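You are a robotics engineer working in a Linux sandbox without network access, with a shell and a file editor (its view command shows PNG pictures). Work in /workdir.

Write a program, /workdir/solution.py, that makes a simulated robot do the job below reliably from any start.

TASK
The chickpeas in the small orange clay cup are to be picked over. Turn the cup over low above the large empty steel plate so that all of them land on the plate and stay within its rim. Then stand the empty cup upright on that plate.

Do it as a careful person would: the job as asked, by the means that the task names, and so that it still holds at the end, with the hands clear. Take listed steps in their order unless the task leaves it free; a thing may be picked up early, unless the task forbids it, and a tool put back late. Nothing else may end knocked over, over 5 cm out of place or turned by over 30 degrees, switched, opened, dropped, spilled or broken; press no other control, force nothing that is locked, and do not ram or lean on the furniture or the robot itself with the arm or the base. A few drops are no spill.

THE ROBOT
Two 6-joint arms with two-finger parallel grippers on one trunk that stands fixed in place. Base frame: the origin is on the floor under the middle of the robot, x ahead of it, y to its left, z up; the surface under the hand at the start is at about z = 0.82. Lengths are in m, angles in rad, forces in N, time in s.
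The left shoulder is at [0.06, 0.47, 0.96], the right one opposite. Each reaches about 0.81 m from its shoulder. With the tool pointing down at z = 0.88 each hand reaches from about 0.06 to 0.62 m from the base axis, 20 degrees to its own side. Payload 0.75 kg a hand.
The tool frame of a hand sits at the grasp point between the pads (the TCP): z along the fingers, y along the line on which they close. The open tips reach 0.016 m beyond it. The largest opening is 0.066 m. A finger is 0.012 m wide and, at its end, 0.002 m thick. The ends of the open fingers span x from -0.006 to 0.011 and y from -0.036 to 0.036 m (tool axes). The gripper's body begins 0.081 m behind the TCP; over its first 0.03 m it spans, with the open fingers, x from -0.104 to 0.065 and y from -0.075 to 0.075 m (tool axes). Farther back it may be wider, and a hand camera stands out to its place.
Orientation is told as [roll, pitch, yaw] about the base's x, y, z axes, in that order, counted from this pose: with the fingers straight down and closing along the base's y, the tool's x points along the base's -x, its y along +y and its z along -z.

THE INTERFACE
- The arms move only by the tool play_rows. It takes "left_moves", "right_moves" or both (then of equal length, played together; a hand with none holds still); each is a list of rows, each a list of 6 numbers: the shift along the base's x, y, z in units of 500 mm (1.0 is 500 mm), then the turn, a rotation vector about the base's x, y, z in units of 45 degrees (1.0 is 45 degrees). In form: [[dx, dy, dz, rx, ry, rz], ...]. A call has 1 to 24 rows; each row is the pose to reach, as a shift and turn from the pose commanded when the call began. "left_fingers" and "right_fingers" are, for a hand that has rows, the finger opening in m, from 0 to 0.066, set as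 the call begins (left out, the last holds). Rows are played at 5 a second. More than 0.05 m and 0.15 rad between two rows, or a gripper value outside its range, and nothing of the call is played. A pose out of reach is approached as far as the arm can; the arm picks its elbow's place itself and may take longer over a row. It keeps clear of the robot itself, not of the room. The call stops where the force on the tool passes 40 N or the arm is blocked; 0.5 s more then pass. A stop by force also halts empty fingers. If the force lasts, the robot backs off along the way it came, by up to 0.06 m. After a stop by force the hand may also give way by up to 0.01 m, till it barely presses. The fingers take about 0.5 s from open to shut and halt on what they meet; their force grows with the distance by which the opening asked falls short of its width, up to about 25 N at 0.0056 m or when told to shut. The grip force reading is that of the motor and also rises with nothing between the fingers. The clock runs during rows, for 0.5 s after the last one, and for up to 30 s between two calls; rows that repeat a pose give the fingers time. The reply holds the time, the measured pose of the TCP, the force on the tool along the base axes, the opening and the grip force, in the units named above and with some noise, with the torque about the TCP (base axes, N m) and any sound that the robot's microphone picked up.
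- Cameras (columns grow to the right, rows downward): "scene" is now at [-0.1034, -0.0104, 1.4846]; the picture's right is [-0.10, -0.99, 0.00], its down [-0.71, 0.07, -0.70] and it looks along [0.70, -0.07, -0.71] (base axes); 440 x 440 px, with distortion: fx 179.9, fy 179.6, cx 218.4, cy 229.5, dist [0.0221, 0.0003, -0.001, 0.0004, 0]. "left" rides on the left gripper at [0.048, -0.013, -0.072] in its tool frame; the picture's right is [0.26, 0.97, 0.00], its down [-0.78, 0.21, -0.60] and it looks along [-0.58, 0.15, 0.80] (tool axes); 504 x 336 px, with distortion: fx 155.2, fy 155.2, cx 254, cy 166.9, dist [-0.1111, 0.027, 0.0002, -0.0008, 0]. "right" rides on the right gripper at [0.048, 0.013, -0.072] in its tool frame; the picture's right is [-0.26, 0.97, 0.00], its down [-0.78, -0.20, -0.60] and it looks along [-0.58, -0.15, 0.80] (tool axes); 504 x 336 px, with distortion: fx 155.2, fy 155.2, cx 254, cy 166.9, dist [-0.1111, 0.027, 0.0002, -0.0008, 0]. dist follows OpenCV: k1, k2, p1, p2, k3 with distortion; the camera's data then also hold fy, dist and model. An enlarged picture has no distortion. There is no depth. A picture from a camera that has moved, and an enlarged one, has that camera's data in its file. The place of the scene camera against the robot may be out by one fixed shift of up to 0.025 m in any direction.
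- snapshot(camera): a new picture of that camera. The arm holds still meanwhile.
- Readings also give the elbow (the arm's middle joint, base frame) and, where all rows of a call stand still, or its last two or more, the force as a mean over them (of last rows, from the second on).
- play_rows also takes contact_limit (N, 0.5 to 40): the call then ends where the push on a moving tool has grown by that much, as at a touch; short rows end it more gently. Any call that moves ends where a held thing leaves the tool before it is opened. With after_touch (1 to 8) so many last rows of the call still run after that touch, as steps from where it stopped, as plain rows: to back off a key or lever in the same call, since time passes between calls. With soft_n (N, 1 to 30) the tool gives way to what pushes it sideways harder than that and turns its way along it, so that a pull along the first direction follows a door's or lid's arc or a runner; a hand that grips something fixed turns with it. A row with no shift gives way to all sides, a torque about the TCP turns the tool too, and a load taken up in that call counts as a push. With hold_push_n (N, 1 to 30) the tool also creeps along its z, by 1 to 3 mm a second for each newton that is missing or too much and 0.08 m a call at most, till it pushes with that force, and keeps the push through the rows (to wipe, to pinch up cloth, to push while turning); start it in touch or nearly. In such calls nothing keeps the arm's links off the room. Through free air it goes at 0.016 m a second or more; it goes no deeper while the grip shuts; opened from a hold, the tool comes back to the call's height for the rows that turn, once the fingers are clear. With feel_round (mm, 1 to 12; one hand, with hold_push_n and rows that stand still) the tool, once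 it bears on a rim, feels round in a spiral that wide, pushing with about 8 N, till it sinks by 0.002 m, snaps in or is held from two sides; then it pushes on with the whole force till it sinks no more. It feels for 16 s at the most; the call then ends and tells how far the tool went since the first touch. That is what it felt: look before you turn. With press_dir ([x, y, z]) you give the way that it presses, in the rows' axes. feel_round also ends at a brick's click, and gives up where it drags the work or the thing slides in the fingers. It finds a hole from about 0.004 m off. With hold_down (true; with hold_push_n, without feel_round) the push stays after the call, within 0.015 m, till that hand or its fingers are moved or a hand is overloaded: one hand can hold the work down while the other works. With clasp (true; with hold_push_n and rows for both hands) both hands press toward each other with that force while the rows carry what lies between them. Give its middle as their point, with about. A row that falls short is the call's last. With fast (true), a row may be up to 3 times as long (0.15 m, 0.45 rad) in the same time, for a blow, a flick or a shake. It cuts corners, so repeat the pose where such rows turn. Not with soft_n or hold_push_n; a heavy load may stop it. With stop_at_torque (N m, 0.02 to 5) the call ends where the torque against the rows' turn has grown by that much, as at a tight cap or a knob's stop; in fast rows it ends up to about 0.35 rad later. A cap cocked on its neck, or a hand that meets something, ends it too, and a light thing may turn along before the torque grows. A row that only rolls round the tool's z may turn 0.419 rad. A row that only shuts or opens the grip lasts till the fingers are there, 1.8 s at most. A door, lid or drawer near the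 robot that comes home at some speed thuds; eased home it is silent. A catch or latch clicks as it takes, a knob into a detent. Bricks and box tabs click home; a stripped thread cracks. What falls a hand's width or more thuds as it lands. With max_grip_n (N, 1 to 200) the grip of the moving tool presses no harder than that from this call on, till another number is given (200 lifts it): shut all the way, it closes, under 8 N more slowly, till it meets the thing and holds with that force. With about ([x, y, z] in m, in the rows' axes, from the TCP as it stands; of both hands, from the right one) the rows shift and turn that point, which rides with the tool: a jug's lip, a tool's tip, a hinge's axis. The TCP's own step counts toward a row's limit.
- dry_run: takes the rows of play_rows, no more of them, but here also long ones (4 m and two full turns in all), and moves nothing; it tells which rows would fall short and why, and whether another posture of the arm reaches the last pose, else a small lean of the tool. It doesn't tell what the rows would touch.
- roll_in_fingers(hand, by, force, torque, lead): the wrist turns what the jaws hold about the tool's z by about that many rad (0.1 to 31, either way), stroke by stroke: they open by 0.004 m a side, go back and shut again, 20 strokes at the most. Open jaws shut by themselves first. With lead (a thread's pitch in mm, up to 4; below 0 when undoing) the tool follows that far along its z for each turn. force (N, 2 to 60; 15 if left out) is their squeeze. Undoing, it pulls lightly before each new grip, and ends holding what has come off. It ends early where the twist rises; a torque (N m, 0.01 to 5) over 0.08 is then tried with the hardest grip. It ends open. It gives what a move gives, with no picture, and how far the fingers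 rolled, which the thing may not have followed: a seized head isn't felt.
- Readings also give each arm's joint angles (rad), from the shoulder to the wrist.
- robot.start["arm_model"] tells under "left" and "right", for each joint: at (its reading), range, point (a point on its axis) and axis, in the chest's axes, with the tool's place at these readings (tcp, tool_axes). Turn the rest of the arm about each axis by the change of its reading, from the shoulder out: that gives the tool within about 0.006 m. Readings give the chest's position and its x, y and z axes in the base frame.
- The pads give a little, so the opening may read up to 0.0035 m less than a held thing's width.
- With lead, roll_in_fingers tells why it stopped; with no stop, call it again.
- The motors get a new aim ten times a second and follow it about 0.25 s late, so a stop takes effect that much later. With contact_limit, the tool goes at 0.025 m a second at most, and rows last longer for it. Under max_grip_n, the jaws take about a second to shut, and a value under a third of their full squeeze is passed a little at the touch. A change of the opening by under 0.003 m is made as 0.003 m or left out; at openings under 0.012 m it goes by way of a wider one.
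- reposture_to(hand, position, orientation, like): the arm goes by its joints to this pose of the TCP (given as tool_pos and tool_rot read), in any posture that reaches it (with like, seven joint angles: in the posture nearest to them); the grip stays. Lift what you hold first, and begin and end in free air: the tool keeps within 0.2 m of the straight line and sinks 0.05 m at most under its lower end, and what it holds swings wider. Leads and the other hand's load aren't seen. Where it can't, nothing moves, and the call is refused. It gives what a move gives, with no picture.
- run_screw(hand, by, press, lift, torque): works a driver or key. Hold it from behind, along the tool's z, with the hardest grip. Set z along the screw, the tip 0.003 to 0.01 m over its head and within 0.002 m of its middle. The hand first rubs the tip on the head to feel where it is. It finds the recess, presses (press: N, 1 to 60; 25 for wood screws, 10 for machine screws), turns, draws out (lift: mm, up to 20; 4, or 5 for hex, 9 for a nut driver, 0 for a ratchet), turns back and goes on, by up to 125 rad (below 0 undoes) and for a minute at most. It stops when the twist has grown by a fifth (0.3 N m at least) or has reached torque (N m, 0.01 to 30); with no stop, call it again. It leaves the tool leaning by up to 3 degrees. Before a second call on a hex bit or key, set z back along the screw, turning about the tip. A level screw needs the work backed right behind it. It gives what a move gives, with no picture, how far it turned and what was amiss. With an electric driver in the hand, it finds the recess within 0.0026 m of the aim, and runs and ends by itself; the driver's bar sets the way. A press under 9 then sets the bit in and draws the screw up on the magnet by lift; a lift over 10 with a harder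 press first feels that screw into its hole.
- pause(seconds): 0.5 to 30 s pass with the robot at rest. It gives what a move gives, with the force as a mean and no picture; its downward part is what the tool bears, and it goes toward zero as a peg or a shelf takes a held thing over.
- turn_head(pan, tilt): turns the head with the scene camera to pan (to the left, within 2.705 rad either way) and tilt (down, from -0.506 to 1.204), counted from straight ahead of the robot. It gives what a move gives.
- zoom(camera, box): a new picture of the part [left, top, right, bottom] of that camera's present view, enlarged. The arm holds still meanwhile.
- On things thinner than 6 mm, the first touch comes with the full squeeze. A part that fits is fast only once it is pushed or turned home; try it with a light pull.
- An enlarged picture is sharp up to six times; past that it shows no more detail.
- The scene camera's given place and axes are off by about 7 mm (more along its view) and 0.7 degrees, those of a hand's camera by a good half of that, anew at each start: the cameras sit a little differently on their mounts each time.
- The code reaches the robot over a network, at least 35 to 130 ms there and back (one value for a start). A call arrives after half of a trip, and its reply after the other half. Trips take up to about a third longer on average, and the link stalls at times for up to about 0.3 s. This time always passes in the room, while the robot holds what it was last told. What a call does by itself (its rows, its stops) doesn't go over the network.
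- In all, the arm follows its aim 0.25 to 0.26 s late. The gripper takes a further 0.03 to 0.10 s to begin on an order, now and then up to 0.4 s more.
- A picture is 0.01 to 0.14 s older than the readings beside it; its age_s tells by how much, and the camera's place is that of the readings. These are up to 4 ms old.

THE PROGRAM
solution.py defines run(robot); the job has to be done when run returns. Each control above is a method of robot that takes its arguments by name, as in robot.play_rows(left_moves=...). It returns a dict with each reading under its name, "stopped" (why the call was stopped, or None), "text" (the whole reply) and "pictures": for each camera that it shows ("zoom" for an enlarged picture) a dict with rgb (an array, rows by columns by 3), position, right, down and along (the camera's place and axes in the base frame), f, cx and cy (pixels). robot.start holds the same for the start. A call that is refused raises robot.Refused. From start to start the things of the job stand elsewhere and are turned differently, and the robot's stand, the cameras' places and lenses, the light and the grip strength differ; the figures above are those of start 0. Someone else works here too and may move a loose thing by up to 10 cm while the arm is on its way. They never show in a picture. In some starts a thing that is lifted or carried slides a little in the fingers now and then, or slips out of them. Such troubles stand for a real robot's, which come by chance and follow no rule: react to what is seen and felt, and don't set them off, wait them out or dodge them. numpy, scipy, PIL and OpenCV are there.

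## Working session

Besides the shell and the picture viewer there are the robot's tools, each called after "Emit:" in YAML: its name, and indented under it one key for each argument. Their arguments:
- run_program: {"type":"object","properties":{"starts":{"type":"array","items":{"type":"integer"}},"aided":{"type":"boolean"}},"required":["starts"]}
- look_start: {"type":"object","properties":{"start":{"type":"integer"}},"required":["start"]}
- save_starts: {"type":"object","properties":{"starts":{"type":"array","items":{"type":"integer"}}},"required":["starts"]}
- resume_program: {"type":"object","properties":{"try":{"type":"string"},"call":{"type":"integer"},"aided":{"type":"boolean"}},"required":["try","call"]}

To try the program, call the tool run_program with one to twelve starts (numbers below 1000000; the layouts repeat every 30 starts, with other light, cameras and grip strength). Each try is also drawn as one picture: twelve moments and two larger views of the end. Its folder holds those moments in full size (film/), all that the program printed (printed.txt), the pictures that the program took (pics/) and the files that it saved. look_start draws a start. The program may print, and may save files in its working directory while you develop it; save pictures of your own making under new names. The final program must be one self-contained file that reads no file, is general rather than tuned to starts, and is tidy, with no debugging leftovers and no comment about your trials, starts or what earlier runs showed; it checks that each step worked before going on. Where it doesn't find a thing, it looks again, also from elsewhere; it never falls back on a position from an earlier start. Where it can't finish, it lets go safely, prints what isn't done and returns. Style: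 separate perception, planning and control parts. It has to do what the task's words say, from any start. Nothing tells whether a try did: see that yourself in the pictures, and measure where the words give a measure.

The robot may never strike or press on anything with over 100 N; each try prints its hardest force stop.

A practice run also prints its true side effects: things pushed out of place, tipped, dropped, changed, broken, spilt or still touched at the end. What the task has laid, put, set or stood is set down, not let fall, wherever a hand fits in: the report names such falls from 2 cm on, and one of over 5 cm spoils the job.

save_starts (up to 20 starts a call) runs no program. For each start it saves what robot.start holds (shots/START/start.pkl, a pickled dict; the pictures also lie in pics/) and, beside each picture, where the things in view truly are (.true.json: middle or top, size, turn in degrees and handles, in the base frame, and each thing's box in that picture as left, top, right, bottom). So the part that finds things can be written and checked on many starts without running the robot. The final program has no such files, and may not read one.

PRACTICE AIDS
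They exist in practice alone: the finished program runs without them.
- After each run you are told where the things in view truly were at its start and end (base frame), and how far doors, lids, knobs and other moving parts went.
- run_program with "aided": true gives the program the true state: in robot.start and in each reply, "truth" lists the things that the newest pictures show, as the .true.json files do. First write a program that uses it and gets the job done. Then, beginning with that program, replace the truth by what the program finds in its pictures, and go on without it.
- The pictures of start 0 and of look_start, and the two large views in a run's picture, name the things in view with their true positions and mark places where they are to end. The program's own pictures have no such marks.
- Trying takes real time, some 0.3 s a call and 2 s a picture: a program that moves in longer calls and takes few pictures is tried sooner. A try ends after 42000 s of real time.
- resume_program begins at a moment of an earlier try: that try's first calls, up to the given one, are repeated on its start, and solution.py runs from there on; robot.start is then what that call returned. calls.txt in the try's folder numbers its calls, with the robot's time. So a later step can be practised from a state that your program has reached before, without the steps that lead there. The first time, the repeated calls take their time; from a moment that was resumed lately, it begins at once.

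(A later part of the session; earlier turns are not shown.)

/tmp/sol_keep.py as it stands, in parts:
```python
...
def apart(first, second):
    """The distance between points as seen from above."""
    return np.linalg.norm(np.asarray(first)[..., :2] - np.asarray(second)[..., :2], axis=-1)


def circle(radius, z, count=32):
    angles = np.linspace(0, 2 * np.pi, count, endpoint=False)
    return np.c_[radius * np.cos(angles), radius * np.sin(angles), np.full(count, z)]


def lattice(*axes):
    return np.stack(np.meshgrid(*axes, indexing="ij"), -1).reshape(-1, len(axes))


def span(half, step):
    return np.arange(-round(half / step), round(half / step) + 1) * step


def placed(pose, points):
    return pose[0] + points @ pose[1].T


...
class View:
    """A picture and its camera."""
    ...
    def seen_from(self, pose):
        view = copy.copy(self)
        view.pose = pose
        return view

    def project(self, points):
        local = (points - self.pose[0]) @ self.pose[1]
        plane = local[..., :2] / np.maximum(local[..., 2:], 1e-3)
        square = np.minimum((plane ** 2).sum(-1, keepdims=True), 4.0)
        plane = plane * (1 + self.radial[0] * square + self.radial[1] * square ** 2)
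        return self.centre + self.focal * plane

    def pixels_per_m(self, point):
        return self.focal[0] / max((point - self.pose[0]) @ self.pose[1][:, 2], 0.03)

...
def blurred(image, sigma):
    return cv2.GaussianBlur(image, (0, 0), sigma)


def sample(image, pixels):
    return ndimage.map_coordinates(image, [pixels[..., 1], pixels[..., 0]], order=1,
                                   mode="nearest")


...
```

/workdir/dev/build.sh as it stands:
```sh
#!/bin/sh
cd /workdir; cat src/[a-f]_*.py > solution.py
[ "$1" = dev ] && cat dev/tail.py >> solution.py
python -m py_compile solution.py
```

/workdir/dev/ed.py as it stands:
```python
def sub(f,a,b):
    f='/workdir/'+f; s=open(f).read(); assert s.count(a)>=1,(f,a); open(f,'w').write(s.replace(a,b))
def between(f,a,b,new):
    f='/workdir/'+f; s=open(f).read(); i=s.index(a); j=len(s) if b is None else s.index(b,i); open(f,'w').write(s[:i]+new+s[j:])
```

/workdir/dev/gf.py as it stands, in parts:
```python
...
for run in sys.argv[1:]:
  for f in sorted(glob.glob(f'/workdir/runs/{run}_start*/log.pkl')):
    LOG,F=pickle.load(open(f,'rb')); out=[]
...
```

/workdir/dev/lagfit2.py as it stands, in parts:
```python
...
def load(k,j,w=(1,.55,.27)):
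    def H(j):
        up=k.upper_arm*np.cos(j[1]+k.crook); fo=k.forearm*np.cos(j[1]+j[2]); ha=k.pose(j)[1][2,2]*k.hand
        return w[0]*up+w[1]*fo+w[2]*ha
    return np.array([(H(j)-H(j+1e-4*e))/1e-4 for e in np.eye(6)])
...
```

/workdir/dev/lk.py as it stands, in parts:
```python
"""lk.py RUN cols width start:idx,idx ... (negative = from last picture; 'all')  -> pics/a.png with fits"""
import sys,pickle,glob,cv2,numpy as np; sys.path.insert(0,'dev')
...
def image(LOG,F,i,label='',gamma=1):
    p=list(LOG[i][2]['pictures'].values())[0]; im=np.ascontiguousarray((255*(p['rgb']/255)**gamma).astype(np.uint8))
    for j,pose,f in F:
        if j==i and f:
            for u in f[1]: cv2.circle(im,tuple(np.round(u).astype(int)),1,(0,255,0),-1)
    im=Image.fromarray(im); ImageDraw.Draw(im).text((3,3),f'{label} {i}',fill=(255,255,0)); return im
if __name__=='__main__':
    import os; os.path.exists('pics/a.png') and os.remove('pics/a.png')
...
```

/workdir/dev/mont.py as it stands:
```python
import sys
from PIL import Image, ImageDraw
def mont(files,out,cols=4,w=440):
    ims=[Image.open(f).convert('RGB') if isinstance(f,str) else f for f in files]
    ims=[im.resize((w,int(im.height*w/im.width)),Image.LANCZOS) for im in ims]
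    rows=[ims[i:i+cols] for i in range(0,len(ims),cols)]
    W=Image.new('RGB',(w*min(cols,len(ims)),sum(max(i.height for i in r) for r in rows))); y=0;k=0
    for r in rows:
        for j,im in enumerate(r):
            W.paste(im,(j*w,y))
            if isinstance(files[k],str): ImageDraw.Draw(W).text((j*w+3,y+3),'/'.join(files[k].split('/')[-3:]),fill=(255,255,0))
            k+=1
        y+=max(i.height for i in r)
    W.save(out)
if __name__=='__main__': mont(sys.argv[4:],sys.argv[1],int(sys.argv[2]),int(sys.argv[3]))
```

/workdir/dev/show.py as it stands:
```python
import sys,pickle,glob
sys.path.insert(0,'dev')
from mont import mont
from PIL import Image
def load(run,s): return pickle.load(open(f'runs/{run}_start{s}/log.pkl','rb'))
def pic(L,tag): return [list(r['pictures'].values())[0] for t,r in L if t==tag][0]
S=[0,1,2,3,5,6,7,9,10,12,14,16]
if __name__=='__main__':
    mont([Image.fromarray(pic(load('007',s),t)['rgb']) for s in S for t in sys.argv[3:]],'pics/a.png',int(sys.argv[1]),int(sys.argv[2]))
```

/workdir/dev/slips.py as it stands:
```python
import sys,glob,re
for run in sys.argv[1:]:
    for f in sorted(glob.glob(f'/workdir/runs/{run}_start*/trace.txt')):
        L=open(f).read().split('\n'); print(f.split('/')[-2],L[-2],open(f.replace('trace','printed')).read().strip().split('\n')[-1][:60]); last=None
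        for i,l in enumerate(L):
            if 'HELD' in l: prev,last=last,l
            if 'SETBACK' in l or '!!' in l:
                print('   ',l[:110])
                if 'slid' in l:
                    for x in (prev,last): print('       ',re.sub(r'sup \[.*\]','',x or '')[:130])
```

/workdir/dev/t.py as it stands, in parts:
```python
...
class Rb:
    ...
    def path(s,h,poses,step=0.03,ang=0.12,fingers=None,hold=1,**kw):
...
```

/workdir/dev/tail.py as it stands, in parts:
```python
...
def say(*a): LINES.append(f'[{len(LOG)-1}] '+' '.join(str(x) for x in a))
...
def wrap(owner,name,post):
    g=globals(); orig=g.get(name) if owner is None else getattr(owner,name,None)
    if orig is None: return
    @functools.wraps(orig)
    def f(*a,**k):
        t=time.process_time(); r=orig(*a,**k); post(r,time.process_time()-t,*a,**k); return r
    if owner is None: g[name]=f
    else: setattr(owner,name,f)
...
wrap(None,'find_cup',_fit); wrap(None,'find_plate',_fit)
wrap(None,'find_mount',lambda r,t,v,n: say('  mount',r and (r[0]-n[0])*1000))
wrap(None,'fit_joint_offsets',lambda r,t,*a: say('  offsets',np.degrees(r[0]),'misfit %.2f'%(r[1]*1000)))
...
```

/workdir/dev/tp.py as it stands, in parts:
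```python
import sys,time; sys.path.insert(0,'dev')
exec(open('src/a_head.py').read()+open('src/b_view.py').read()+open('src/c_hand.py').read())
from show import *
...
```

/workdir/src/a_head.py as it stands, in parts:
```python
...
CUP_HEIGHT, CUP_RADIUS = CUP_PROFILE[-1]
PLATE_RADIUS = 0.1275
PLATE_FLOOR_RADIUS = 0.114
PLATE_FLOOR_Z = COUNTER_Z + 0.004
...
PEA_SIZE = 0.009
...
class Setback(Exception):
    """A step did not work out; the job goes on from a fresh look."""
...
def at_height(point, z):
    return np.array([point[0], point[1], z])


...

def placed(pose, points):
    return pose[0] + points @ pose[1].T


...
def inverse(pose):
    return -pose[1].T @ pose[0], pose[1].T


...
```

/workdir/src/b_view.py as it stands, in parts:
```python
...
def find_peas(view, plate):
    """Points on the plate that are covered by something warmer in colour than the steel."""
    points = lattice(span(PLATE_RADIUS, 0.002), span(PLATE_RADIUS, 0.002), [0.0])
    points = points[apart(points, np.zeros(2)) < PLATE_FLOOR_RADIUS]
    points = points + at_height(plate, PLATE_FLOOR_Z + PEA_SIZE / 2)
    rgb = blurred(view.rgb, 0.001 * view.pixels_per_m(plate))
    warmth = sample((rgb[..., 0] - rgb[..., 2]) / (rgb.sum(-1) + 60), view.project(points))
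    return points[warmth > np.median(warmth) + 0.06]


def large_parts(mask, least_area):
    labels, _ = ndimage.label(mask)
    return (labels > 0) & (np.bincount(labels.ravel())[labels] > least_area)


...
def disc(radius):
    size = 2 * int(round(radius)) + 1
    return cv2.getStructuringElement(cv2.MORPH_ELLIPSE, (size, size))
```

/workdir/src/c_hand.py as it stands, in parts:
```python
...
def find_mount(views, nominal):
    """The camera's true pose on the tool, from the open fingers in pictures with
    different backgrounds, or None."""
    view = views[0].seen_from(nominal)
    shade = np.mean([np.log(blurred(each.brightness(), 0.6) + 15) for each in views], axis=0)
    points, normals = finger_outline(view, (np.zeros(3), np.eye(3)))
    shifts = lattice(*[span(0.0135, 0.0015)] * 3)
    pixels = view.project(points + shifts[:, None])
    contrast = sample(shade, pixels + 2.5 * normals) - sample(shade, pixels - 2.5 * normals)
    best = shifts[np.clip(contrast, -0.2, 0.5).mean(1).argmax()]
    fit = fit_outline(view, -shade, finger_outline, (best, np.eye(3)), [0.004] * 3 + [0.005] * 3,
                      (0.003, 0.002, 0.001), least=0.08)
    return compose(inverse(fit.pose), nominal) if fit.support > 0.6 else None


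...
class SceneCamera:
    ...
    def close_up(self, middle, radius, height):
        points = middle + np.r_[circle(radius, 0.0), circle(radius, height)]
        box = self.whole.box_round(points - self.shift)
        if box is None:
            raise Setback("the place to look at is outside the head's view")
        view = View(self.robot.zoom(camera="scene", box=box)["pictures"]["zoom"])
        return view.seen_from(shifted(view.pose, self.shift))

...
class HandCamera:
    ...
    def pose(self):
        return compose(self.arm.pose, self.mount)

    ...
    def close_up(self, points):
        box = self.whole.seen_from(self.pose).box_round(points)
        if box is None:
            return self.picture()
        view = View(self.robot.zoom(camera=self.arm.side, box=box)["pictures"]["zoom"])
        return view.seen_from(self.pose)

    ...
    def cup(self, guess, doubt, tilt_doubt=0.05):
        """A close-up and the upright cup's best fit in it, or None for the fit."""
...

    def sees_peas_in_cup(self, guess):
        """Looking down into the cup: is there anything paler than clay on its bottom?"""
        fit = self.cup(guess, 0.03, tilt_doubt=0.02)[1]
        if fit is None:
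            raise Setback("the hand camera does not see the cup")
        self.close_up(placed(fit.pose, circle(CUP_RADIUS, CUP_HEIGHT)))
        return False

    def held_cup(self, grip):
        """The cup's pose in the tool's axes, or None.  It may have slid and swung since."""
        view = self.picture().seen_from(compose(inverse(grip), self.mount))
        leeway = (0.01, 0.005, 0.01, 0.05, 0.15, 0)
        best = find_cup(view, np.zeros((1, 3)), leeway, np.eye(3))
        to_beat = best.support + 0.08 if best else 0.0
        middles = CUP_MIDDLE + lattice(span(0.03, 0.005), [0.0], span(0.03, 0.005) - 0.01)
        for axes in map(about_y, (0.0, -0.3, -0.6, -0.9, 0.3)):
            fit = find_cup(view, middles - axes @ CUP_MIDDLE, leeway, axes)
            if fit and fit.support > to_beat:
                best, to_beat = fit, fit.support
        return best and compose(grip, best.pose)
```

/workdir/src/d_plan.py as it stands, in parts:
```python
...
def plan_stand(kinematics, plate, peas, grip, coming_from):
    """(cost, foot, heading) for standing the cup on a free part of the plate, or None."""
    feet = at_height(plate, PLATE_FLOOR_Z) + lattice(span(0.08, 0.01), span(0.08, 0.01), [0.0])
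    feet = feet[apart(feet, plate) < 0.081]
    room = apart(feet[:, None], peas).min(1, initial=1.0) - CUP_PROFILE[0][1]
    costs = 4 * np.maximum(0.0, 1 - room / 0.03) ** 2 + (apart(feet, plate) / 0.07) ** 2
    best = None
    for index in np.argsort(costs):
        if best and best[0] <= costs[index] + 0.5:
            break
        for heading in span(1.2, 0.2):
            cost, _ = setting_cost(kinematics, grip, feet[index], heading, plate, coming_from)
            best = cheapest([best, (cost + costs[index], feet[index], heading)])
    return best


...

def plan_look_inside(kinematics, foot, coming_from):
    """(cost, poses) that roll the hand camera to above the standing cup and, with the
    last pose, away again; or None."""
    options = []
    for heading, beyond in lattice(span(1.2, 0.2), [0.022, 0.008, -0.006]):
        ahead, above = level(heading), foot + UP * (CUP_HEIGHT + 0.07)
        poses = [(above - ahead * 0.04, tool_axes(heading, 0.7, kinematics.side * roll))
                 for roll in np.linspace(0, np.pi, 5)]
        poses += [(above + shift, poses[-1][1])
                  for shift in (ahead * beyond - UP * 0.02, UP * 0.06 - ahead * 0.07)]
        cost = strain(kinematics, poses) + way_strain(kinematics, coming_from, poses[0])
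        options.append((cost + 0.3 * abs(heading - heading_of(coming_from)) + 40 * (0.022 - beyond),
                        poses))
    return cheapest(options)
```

```bash
cd /workdir && python dev/slips.py 034; grep -h "CUT\|plan_stand\|plan_look" runs/034_start*/trace.txt; cat > dev/inside.py <<'E'
import sys,glob,pickle,re; sys.path.insert(0,'dev')
from lk import *
def insides(run):
    for f in sorted(glob.glob(f'runs/{run}_start*/log.pkl')):
        LOG,F=pickle.load(open(f,'rb')); s=f.split('start')[1].split('/')[0]
        for l in open(f.replace('log.pkl','trace.txt')):
            if 'plan_look_inside' in l and 'None' not in l:
                i=int(l[1:l.index(']')]); z=[j for j in range(i+1,min(i+6,len(LOG))) if LOG[j][0]=='zoom']
                if len(z)>=2: yield s,LOG,F,z[0],z[1]
if __name__=='__main__':
    mont([image(LOG,F,j,s) for r in sys.argv[3:] for s,LOG,F,i,j in insides(r)],'pics/a.png',int(sys.argv[1]),int(sys.argv[2]))
E
python dev/inside.py 4 400 034
```

```text
034_start62 [355] end t=418.6 Done.
034_start64 [342] end t=425.3 Done.
034_start73 [354] end t=433.4 Done.
[51] CUT tilt 82.27619945648316
[61]  plan_stand 0 ('0.84', array([-30., -30., -22.]), '0.40', 'room 982') 1.0s
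[76]  plan_look_inside -1.0 0.38 0.1s
[137] CUT tilt 88.532217853033
[149]  plan_stand 0 ('0.00', array([  0.,   0., -22.]), '0.20', 'room 982') 0.0s
[164]  plan_look_inside 1.0 0.00 0.1s
[225] CUT tilt 91.19729618741886
[237]  plan_stand 234 ('0.16', array([ 20.,  20., -22.]), '0.20', 'room 30') 0.0s
[252]  plan_look_inside 1.0 0.00 0.1s
[315] CUT tilt 97.68646740690971
[327]  plan_stand 940 ('0.69', array([ 50.,  20., -22.]), '0.00', 'room 27') 0.0s
[342]  plan_look_inside 1.0 0.00 0.1s
[60] CUT tilt 82.90544285622609
[72]  plan_stand 0 ('0.28', array([  0., -10., -22.]), '0.40', 'room 982') 0.1s
[87]  plan_look_inside -1.0 0.06 0.1s
[148] CUT tilt 87.24377519008542
[160]  plan_stand 12 ('0.04', array([ 10.,  10., -22.]), '0.00', 'room 32') 0.0s
[176]  plan_look_inside 1.0 0.01 0.1s
[227] CUT tilt 92.1440201477133
[237]  plan_stand 171 ('0.46', array([ 40.,  10., -22.]), '0.00', 'room 25') 0.0s
[252]  plan_look_inside 1.0 0.00 0.1s
[304] CUT tilt 96.98353317027244
[314]  plan_stand 775 ('0.59', array([ 50.,  20., -22.]), '0.00', 'room 30') 0.0s
[329]  plan_look_inside 1.0 0.00 0.1s
[62] CUT tilt 81.83941318219154
[74]  plan_stand 0 ('0.06', array([  0.,   0., -22.]), '0.20', 'room 982') 0.0s
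[91]  plan_look_inside -1.0 0.00 0.1s
[146] CUT tilt 87.80877304521378
[156]  plan_stand 0 ('0.00', array([  0.,   0., -22.]), '0.00', 'room 982') 0.0s
[173]  plan_look_inside 1.0 0.00 0.1s
[225] CUT tilt 92.46902394521904
[235]  plan_stand 564 ('0.51', array([ 30.,  40., -22.]), '0.00', 'room 29') 0.0s
[250]  plan_look_inside 1.0 0.00 0.1s
[315] CUT tilt 97.5783719948717
[325]  plan_stand 870 ('0.61', array([ 50.,  20., -22.]), '0.00', 'room 28') 0.0s
[341]  plan_look_inside 1.0 0.00 0.1s
```

View /workdir/pics/a.png

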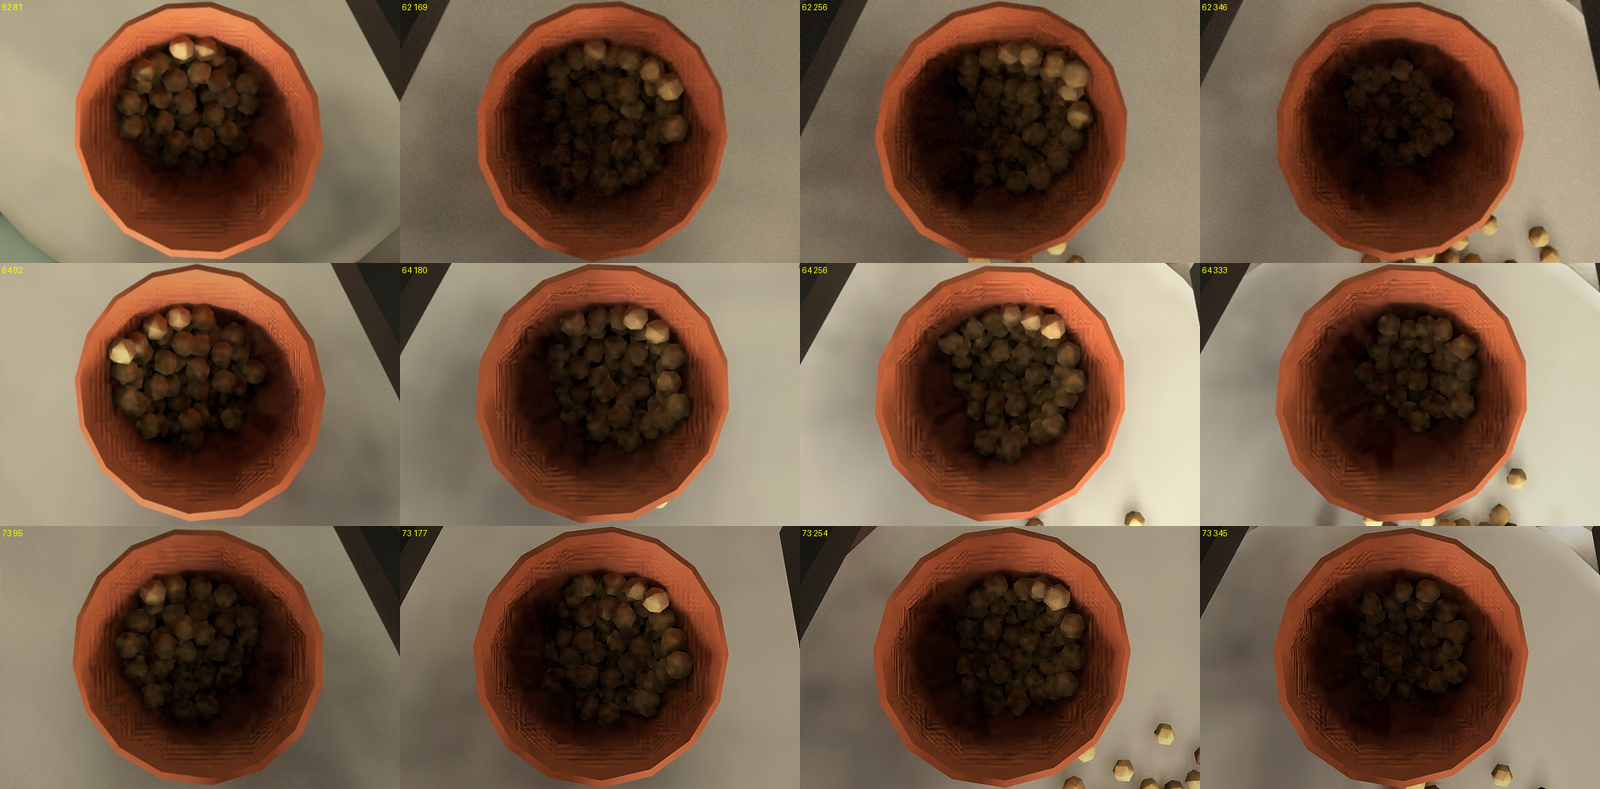

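```bash
cd /workdir && cat > dev/t15.py <<'E'
import sys; sys.path.insert(0,'dev')
from t8 import *
from inside import *
from PIL import Image
ims=[]
for run in sys.argv[1:]:
  for s,LOG,F,i,j in insides(run):
    fs=[(p,f) for k,p,f in F if k==i and f]
    if not fs: continue
    p,f=max(fs,key=lambda x:x[1][2]); v=View(LOG[j][2]['pictures']['zoom']).seen_from(p); pose=f[0]
    pts=lattice(span(.016,.001),span(.016,.001),[0.008]); pts=pts[apart(pts,np.zeros(2))<.016]
    ppm=v.pixels_per_m(pose[0]); rgb=blurred(v.rgb,0.0012*ppm)
    px=v.project(placed(pose,pts)); rim=v.project(placed(pose,circle(.029,.06)))
    c=np.stack([sample(rgb[...,k],px) for k in range(3)],1); w=np.median(np.stack([sample(rgb[...,k],rim) for k in range(3)],1),0)
    ratio=c[:,1]/(c[:,0]+2)
    print(run,s,j,'wall',w.round(0),'%.2f'%(w[1]/w[0]),'bottom',np.median(c,0).round(1),'ratio pct',np.percentile(ratio,[5,50,90,98]).round(2), 'G-rR',np.percentile(c[:,1]-c[:,0]*w[1]/w[0],[50,98]).round(1))
    im=np.ascontiguousarray((255*(v.rgb/255)**.45).astype(np.uint8))
    for u in np.r_[v.project(placed(pose,circle(.016,.008))),rim]: cv2.circle(im,tuple(np.round(u).astype(int)),1,(0,255,0),-1)
    ims.append(Image.fromarray(im))
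mont(ims,'pics/a.png',6,270)
E
python dev/t15.py 020 025 028 030 034
```

```text
020 31 141 wall [94. 43. 22.] 0.45 bottom [25.3  7.7  3.3] ratio pct [0.2  0.28 0.3  0.31] G-rR [-4. -3.]
020 32 84 wall [82. 35. 17.] 0.43 bottom [22.4  6.   2.5] ratio pct [0.17 0.25 0.29 0.3 ] G-rR [-3.5 -2.4]
020 33 129 wall [81. 38. 19.] 0.47 bottom [19.4  5.8  2.7] ratio pct [0.21 0.27 0.31 0.32] G-rR [-3.3 -2.5]
020 34 85 wall [92. 41. 21.] 0.45 bottom [19.7  4.4  2.3] ratio pct [0.17 0.21 0.25 0.3 ] G-rR [-4.3 -2.7]
020 35 86 wall [98. 49. 24.] 0.50 bottom [23.2  7.   3. ] ratio pct [0.23 0.28 0.33 0.34] G-rR [-4.4 -3.5]
020 36 84 wall [117.  50.  23.] 0.43 bottom [34.6 10.2  3.8] ratio pct [0.19 0.28 0.32 0.33] G-rR [-4.4 -2.9]
020 38 89 wall [84. 38. 19.] 0.45 bottom [22.2  6.5  2.8] ratio pct [0.2  0.27 0.33 0.34] G-rR [-3.3 -2.2]
020 39 133 wall [110.  56.  32.] 0.51 bottom [29.6 11.7  6. ] ratio pct [0.28 0.37 0.42 0.43] G-rR [-3.4 -2.2]
020 40 132 wall [99. 48. 26.] 0.48 bottom [24.7  8.2  3.9] ratio pct [0.24 0.31 0.36 0.37] G-rR [-3.5 -2.2]
020 41 125 wall [95. 47. 25.] 0.49 bottom [24.9  8.3  3.8] ratio pct [0.23 0.31 0.35 0.36] G-rR [-3.8 -2.9]
020 42 86 wall [90. 44. 24.] 0.50 bottom [24.3  8.5  3.8] ratio pct [0.24 0.32 0.36 0.37] G-rR [-3.6 -2.8]
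025 12 89 wall [93. 44. 22.] 0.47 bottom [22.5  6.8  3. ] ratio pct [0.21 0.28 0.33 0.35] G-rR [-3.6 -2.6]
025 18 130 wall [82. 38. 20.] 0.46 bottom [19.   5.2  2.6] ratio pct [0.19 0.25 0.3  0.31] G-rR [-3.4 -2.4]
025 19 127 wall [100.  50.  30.] 0.50 bottom [23.4  8.   4.3] ratio pct [0.23 0.32 0.38 0.39] G-rR [-3.4 -2.4]
025 31 87 wall [91. 42. 21.] 0.46 bottom [25.5  7.7  3.3] ratio pct [0.2  0.28 0.32 0.33] G-rR [-4.  -2.9]
025 37 137 wall [76. 29. 12.] 0.38 bottom [21.5  5.2  2.1] ratio pct [0.17 0.22 0.25 0.27] G-rR [-3. -2.]
025 43 91 wall [102.  48.  25.] 0.47 bottom [26.3  8.4  3.5] ratio pct [0.22 0.3  0.35 0.36] G-rR [-3.8 -2.4]
028 60 84 wall [98. 45. 24.] 0.46 bottom [28.7  9.4  4.4] ratio pct [0.23 0.31 0.34 0.35] G-rR [-3.7 -2.6]
028 60 160 wall [84. 39. 21.] 0.47 bottom [22.   6.5  3.1] ratio pct [0.2  0.27 0.32 0.32] G-rR [-3.6 -2.4]
028 72 83 wall [74. 33. 16.] 0.45 bottom [18.4  4.6  2.3] ratio pct [0.18 0.23 0.27 0.29] G-rR [-3.4 -2.2]
030 12 94 wall [92. 42. 21.] 0.46 bottom [24.9  7.3  3.2] ratio pct [0.2  0.27 0.32 0.33] G-rR [-4.  -2.8]
030 18 139 wall [83. 39. 21.] 0.47 bottom [19.   5.3  2.6] ratio pct [0.21 0.25 0.3  0.32] G-rR [-3.6 -2.4]
030 31 90 wall [93. 43. 22.] 0.46 bottom [26.1  7.8  3.4] ratio pct [0.19 0.28 0.31 0.32] G-rR [-4.1 -3.1]
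030 34 90 wall [92. 42. 22.] 0.46 bottom [24.3  7.6  3.4] ratio pct [0.2  0.29 0.32 0.33] G-rR [-3.6 -2.7]
030 43 92 wall [88. 44. 22.] 0.50 bottom [23.5  7.4  3.2] ratio pct [0.21 0.29 0.33 0.34] G-rR [-4.2 -3.2]
034 62 81 wall [108.  50.  26.] 0.47 bottom [48.4 28.4 11.6] ratio pct [0.46 0.56 0.64 0.67] G-rR [ 5.6 14.9]
034 62 169 wall [82. 38. 18.] 0.46 bottom [25.6 13.8  4.8] ratio pct [0.38 0.51 0.58 0.61] G-rR [2.2 7.7]
034 62 256 wall [83. 39. 19.] 0.47 bottom [23.1 12.5  4.1] ratio pct [0.24 0.49 0.58 0.61] G-rR [1.6 7.9]
034 62 346 wall [90. 40. 19.] 0.44 bottom [20.7  8.6  3. ] ratio pct [0.23 0.39 0.52 0.55] G-rR [-0.3  5.1]
034 64 92 wall [107.  51.  27.] 0.47 bottom [39.2 22.7  9.2] ratio pct [0.38 0.55 0.62 0.65] G-rR [ 4.  10.9]
034 64 180 wall [100.  48.  25.] 0.48 bottom [33.4 21.1  8.7] ratio pct [0.49 0.58 0.64 0.66] G-rR [ 4.8 10.8]
034 64 256 wall [116.  55.  30.] 0.47 bottom [37.9 24.3 10.5] ratio pct [0.51 0.61 0.66 0.68] G-rR [ 6.4 14.7]
034 64 333 wall [108.  50.  27.] 0.46 bottom [28.  15.5  5.8] ratio pct [0.34 0.52 0.6  0.64] G-rR [2.7 8.3]
034 73 95 wall [80. 37. 18.] 0.47 bottom [26.1 16.1  6. ] ratio pct [0.46 0.56 0.64 0.66] G-rR [ 3.6 12. ]
034 73 177 wall [83. 38. 19.] 0.45 bottom [27.  16.2  6.2] ratio pct [0.42 0.55 0.61 0.64] G-rR [3.8 9.5]
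034 73 254 wall [83. 38. 18.] 0.45 bottom [24.5 14.1  5.2] ratio pct [0.38 0.53 0.58 0.6 ] G-rR [2.9 7.3]
034 73 345 wall [83. 36. 18.] 0.44 bottom [20.6 10.5  3.7] ratio pct [0.31 0.45 0.55 0.58] G-rR [1.3 5.3]
```

View /workdir/pics/a.png

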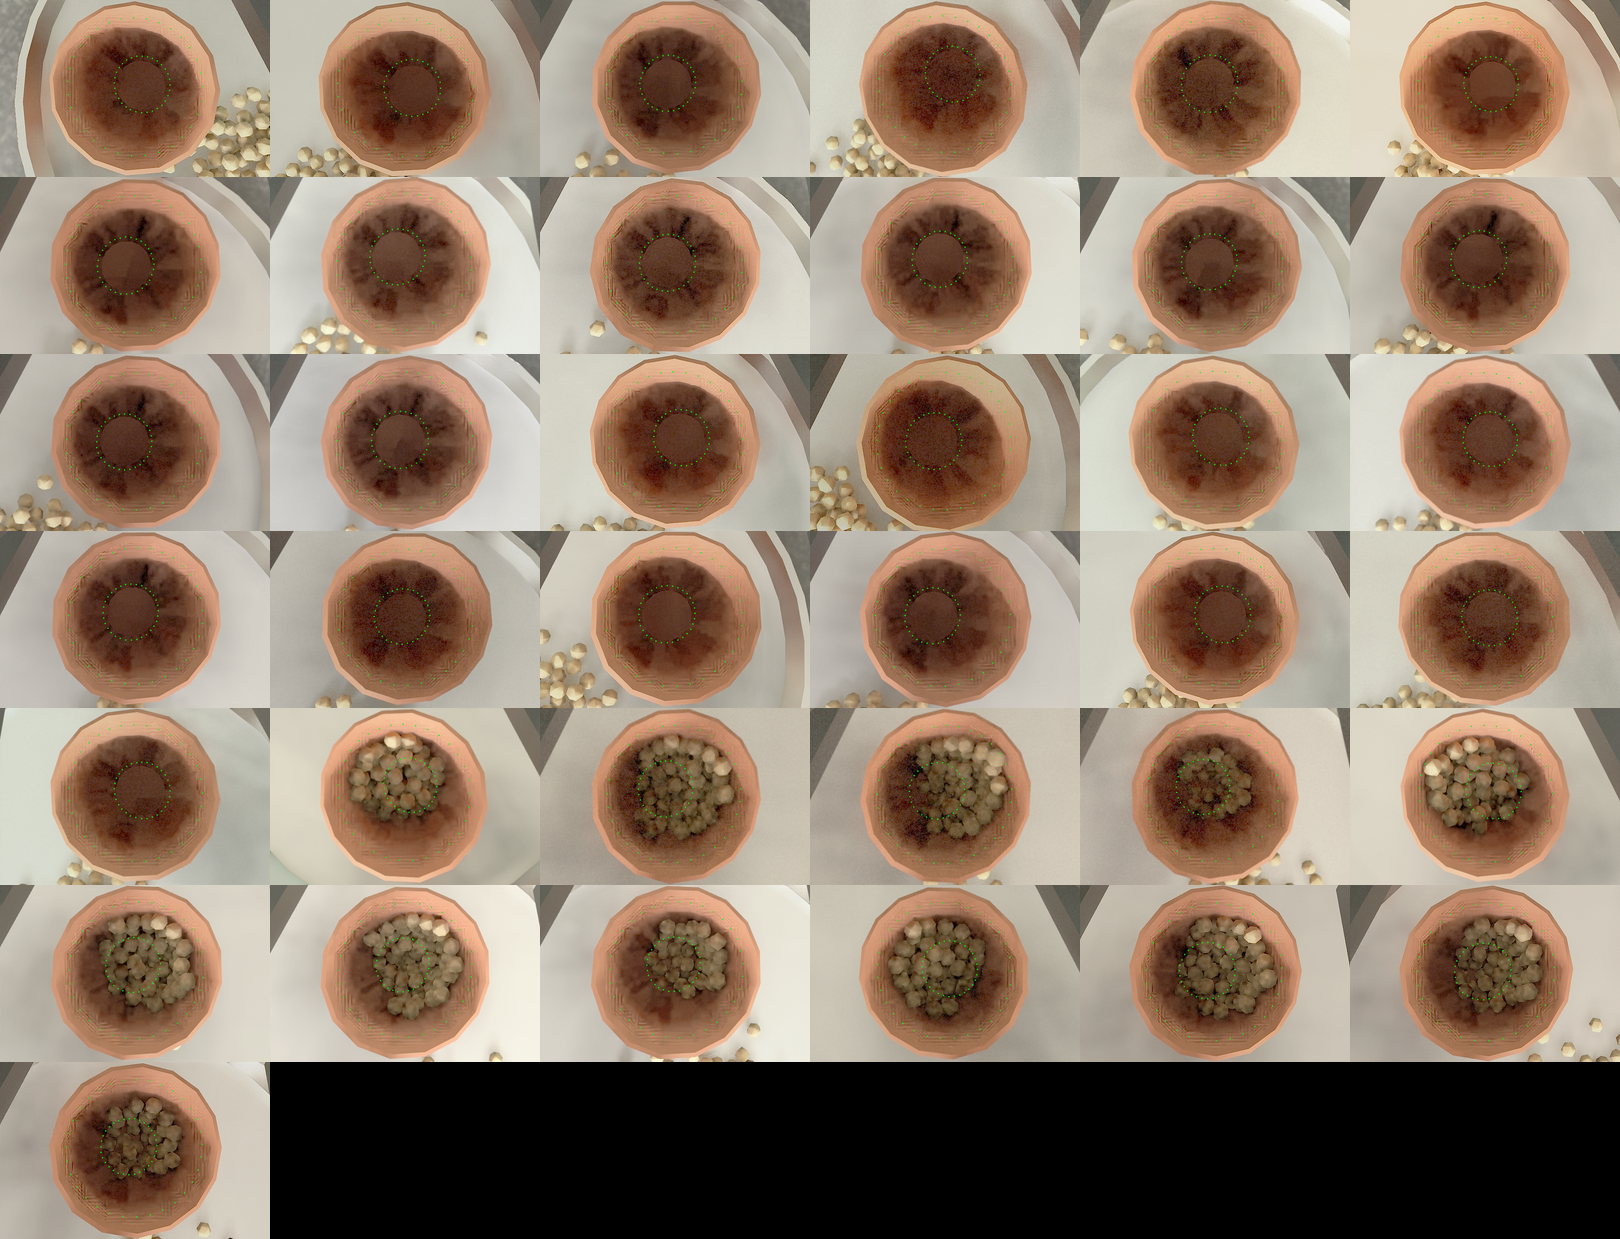

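```bash
cd /workdir && cat > /tmp/e.py <<'E'
import sys; sys.path.insert(0,'/workdir/dev')
from ed import *
sub('src/a_head.py','def placed(pose, points):','''def patch(radius, z, step):
    """Points spread over a level disc."""
    points = lattice(span(radius, step), span(radius, step), [z])
    return points[apart(points, np.zeros(2)) < radius]


def placed(pose, points):''')
sub('src/b_view.py','''    points = lattice(span(PLATE_RADIUS, 0.002), span(PLATE_RADIUS, 0.002), [0.0])
    points = points[apart(points, np.zeros(2)) < PLATE_FLOOR_RADIUS]
    points = points + at_height(plate, PLATE_FLOOR_Z + PEA_SIZE / 2)
''','''    points = at_height(plate, PLATE_FLOOR_Z) + patch(PLATE_FLOOR_RADIUS, PEA_SIZE / 2, 0.002)
''')
sub('src/b_view.py','def large_parts(','''def shows_peas_in_cup(view, cup):
    """In a view down into the cup: is any spot of its bottom yellower than its wall?"""
    bottom, eye = patch(0.016, 0.008, 0.001), placed(inverse(cup), view.pose[0])
    at_mouth = bottom + (eye - bottom) * (CUP_HEIGHT - 0.008) / (eye[2] - 0.008)
    in_sight = apart(at_mouth, np.zeros(2)) < CUP_RADIUS - 0.006
    if in_sight.mean() < 0.5:
        raise Setback("the cup's bottom is out of sight")
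    red, green, _ = cv2.split(blurred(view.rgb, 0.0012 * view.pixels_per_m(cup[0])))
    wall = view.project(placed(cup, circle(0.029, 0.06)))
    yellowness = green - red * np.median(sample(green / (red + 1), wall))
    return np.percentile(sample(yellowness, view.project(placed(cup, bottom[in_sight]))), 98) > 0


def large_parts(''')
between('src/c_hand.py','    def sees_peas_in_cup','    def held_cup','''    def sees_peas_in_cup(self, guess):
        fit = self.cup(guess, 0.03, tilt_doubt=0.02)[1]
        if fit is None:
            raise Setback("the hand camera does not see the cup")
        mouth = placed(fit.pose, circle(CUP_RADIUS, CUP_HEIGHT))
        return shows_peas_in_cup(self.close_up(mouth), fit.pose)

''')
sub('src/d_plan.py','''    feet = at_height(plate, PLATE_FLOOR_Z) + lattice(span(0.08, 0.01), span(0.08, 0.01), [0.0])
    feet = feet[apart(feet, plate) < 0.081]
''','''    feet = at_height(plate, PLATE_FLOOR_Z) + patch(0.081, 0.0, 0.01)
''')
sub('dev/tail.py',"wrap(None,'find_mount'","wrap(None,'shows_peas_in_cup',lambda r,t,*a: say('  INSIDE',r))\nwrap(None,'find_mount'")
E
python /tmp/e.py; dev/build.sh; cat > dev/t16.py <<'E'
import sys; sys.path.insert(0,'dev')
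from t8 import *
from inside import *
for run in sys.argv[1:]:
  out=[]
  for s,LOG,F,i,j in insides(run):
    p,f=max([(p,f) for k,p,f in F if k==i and f],key=lambda x:x[1][2]); v=View(LOG[j][2]['pictures']['zoom']).seen_from(p)
    out.append(int(shows_peas_in_cup(v,f[0])))
  print(run,out)
E
python dev/t16.py 020 025 028 030 034; cat dev/t13.py; python dev/t13.py 020:31,32,33,35,36,38,39,40,41,42
```

```text
020 [0, 0, 0, 0, 0, 0, 0, 0, 0, 0, 0]
025 [0, 0, 0, 0, 0, 0]
028 [0, 0, 0]
030 [0, 0, 0, 0, 0]
034 [1, 1, 1, 1, 1, 1, 1, 1, 1, 1, 1, 1]
"""clutter maps of the first survey: t13.py RUN:start,start ..."""
import sys; sys.path.insert(0,'dev')
from replay import *
from mont import mont
from PIL import Image
ims=[]
for a in sys.argv[1:]:
  run,ss=a.split(':')
  for s in ss.split(','):
    ns,job=replay(run,s,9,src='solution.py')
    for v,bare,room in job.clutter.maps:
        im=v.rgb.copy(); im[room<0]=im[room<0]*.5+[127,0,0]; im[bare]=im[bare]*.8+[0,50,0]; ims.append(Image.fromarray(im.astype(np.uint8)))
mont(ims,'pics/a.png',min(6,len(ims)),280)
```

View /workdir/pics/a.png

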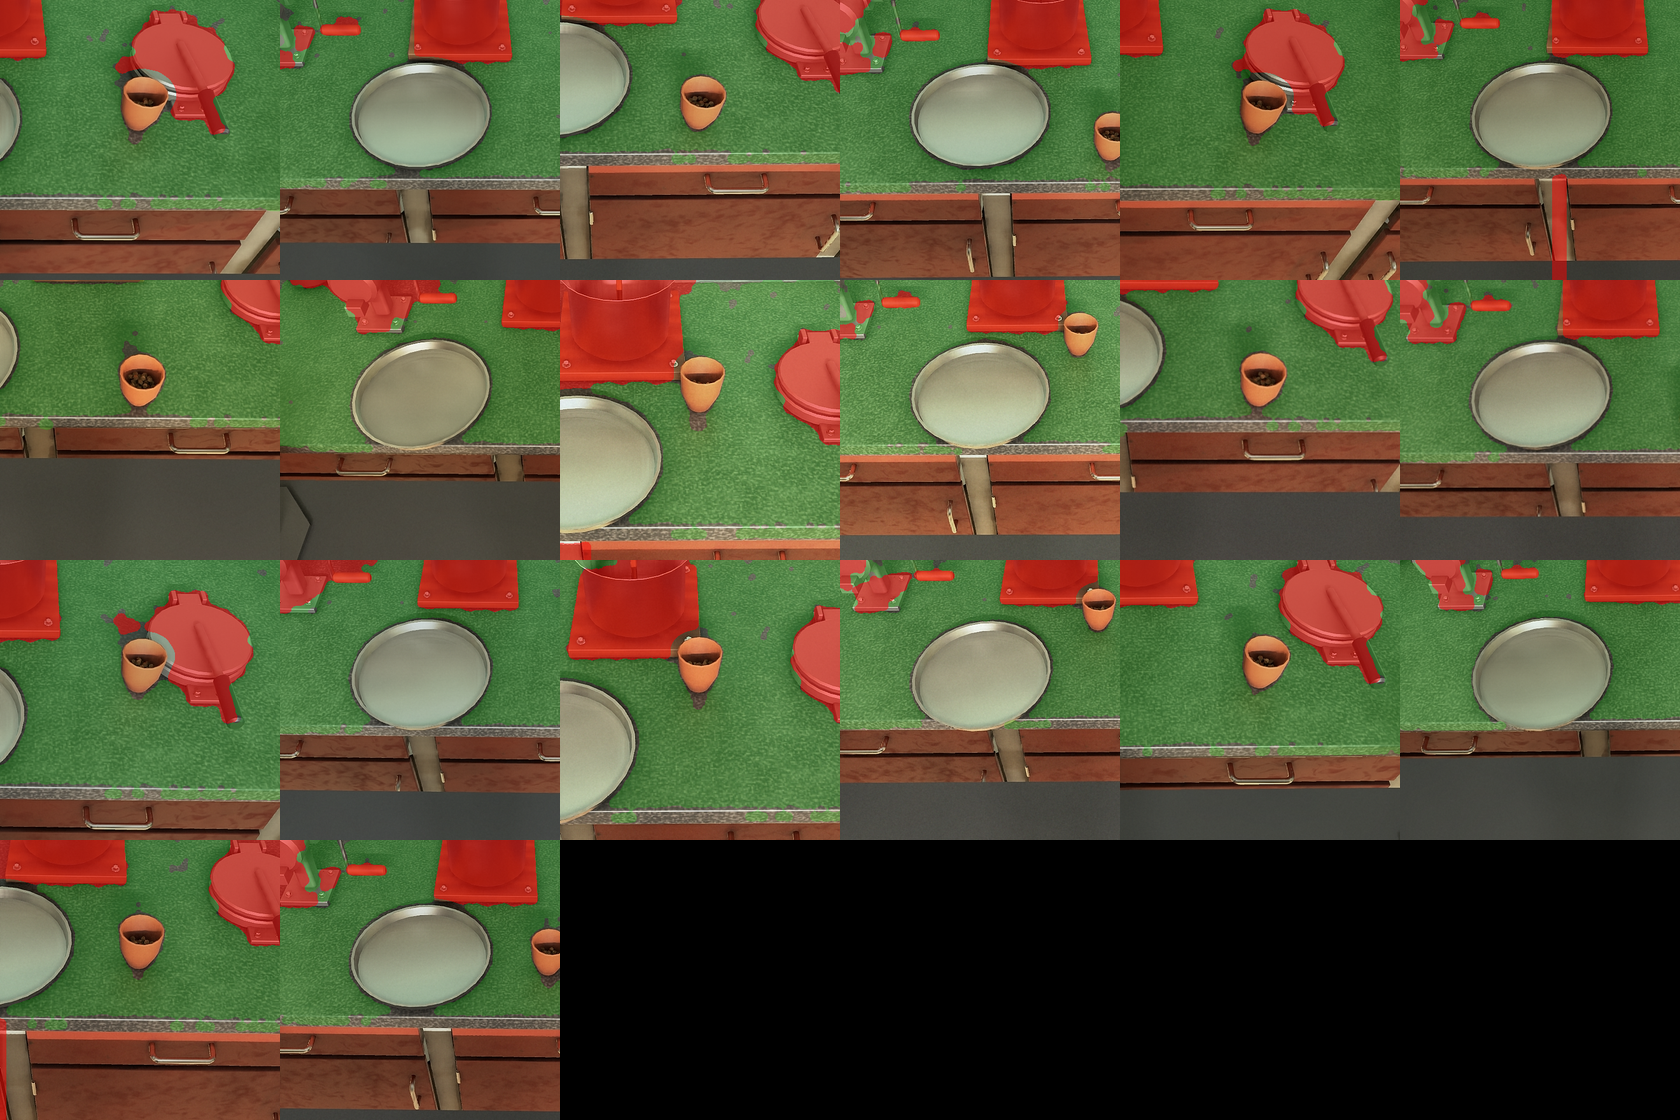

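```bash
cd /workdir; dev/build.sh dev
```

```text
(no output)
```

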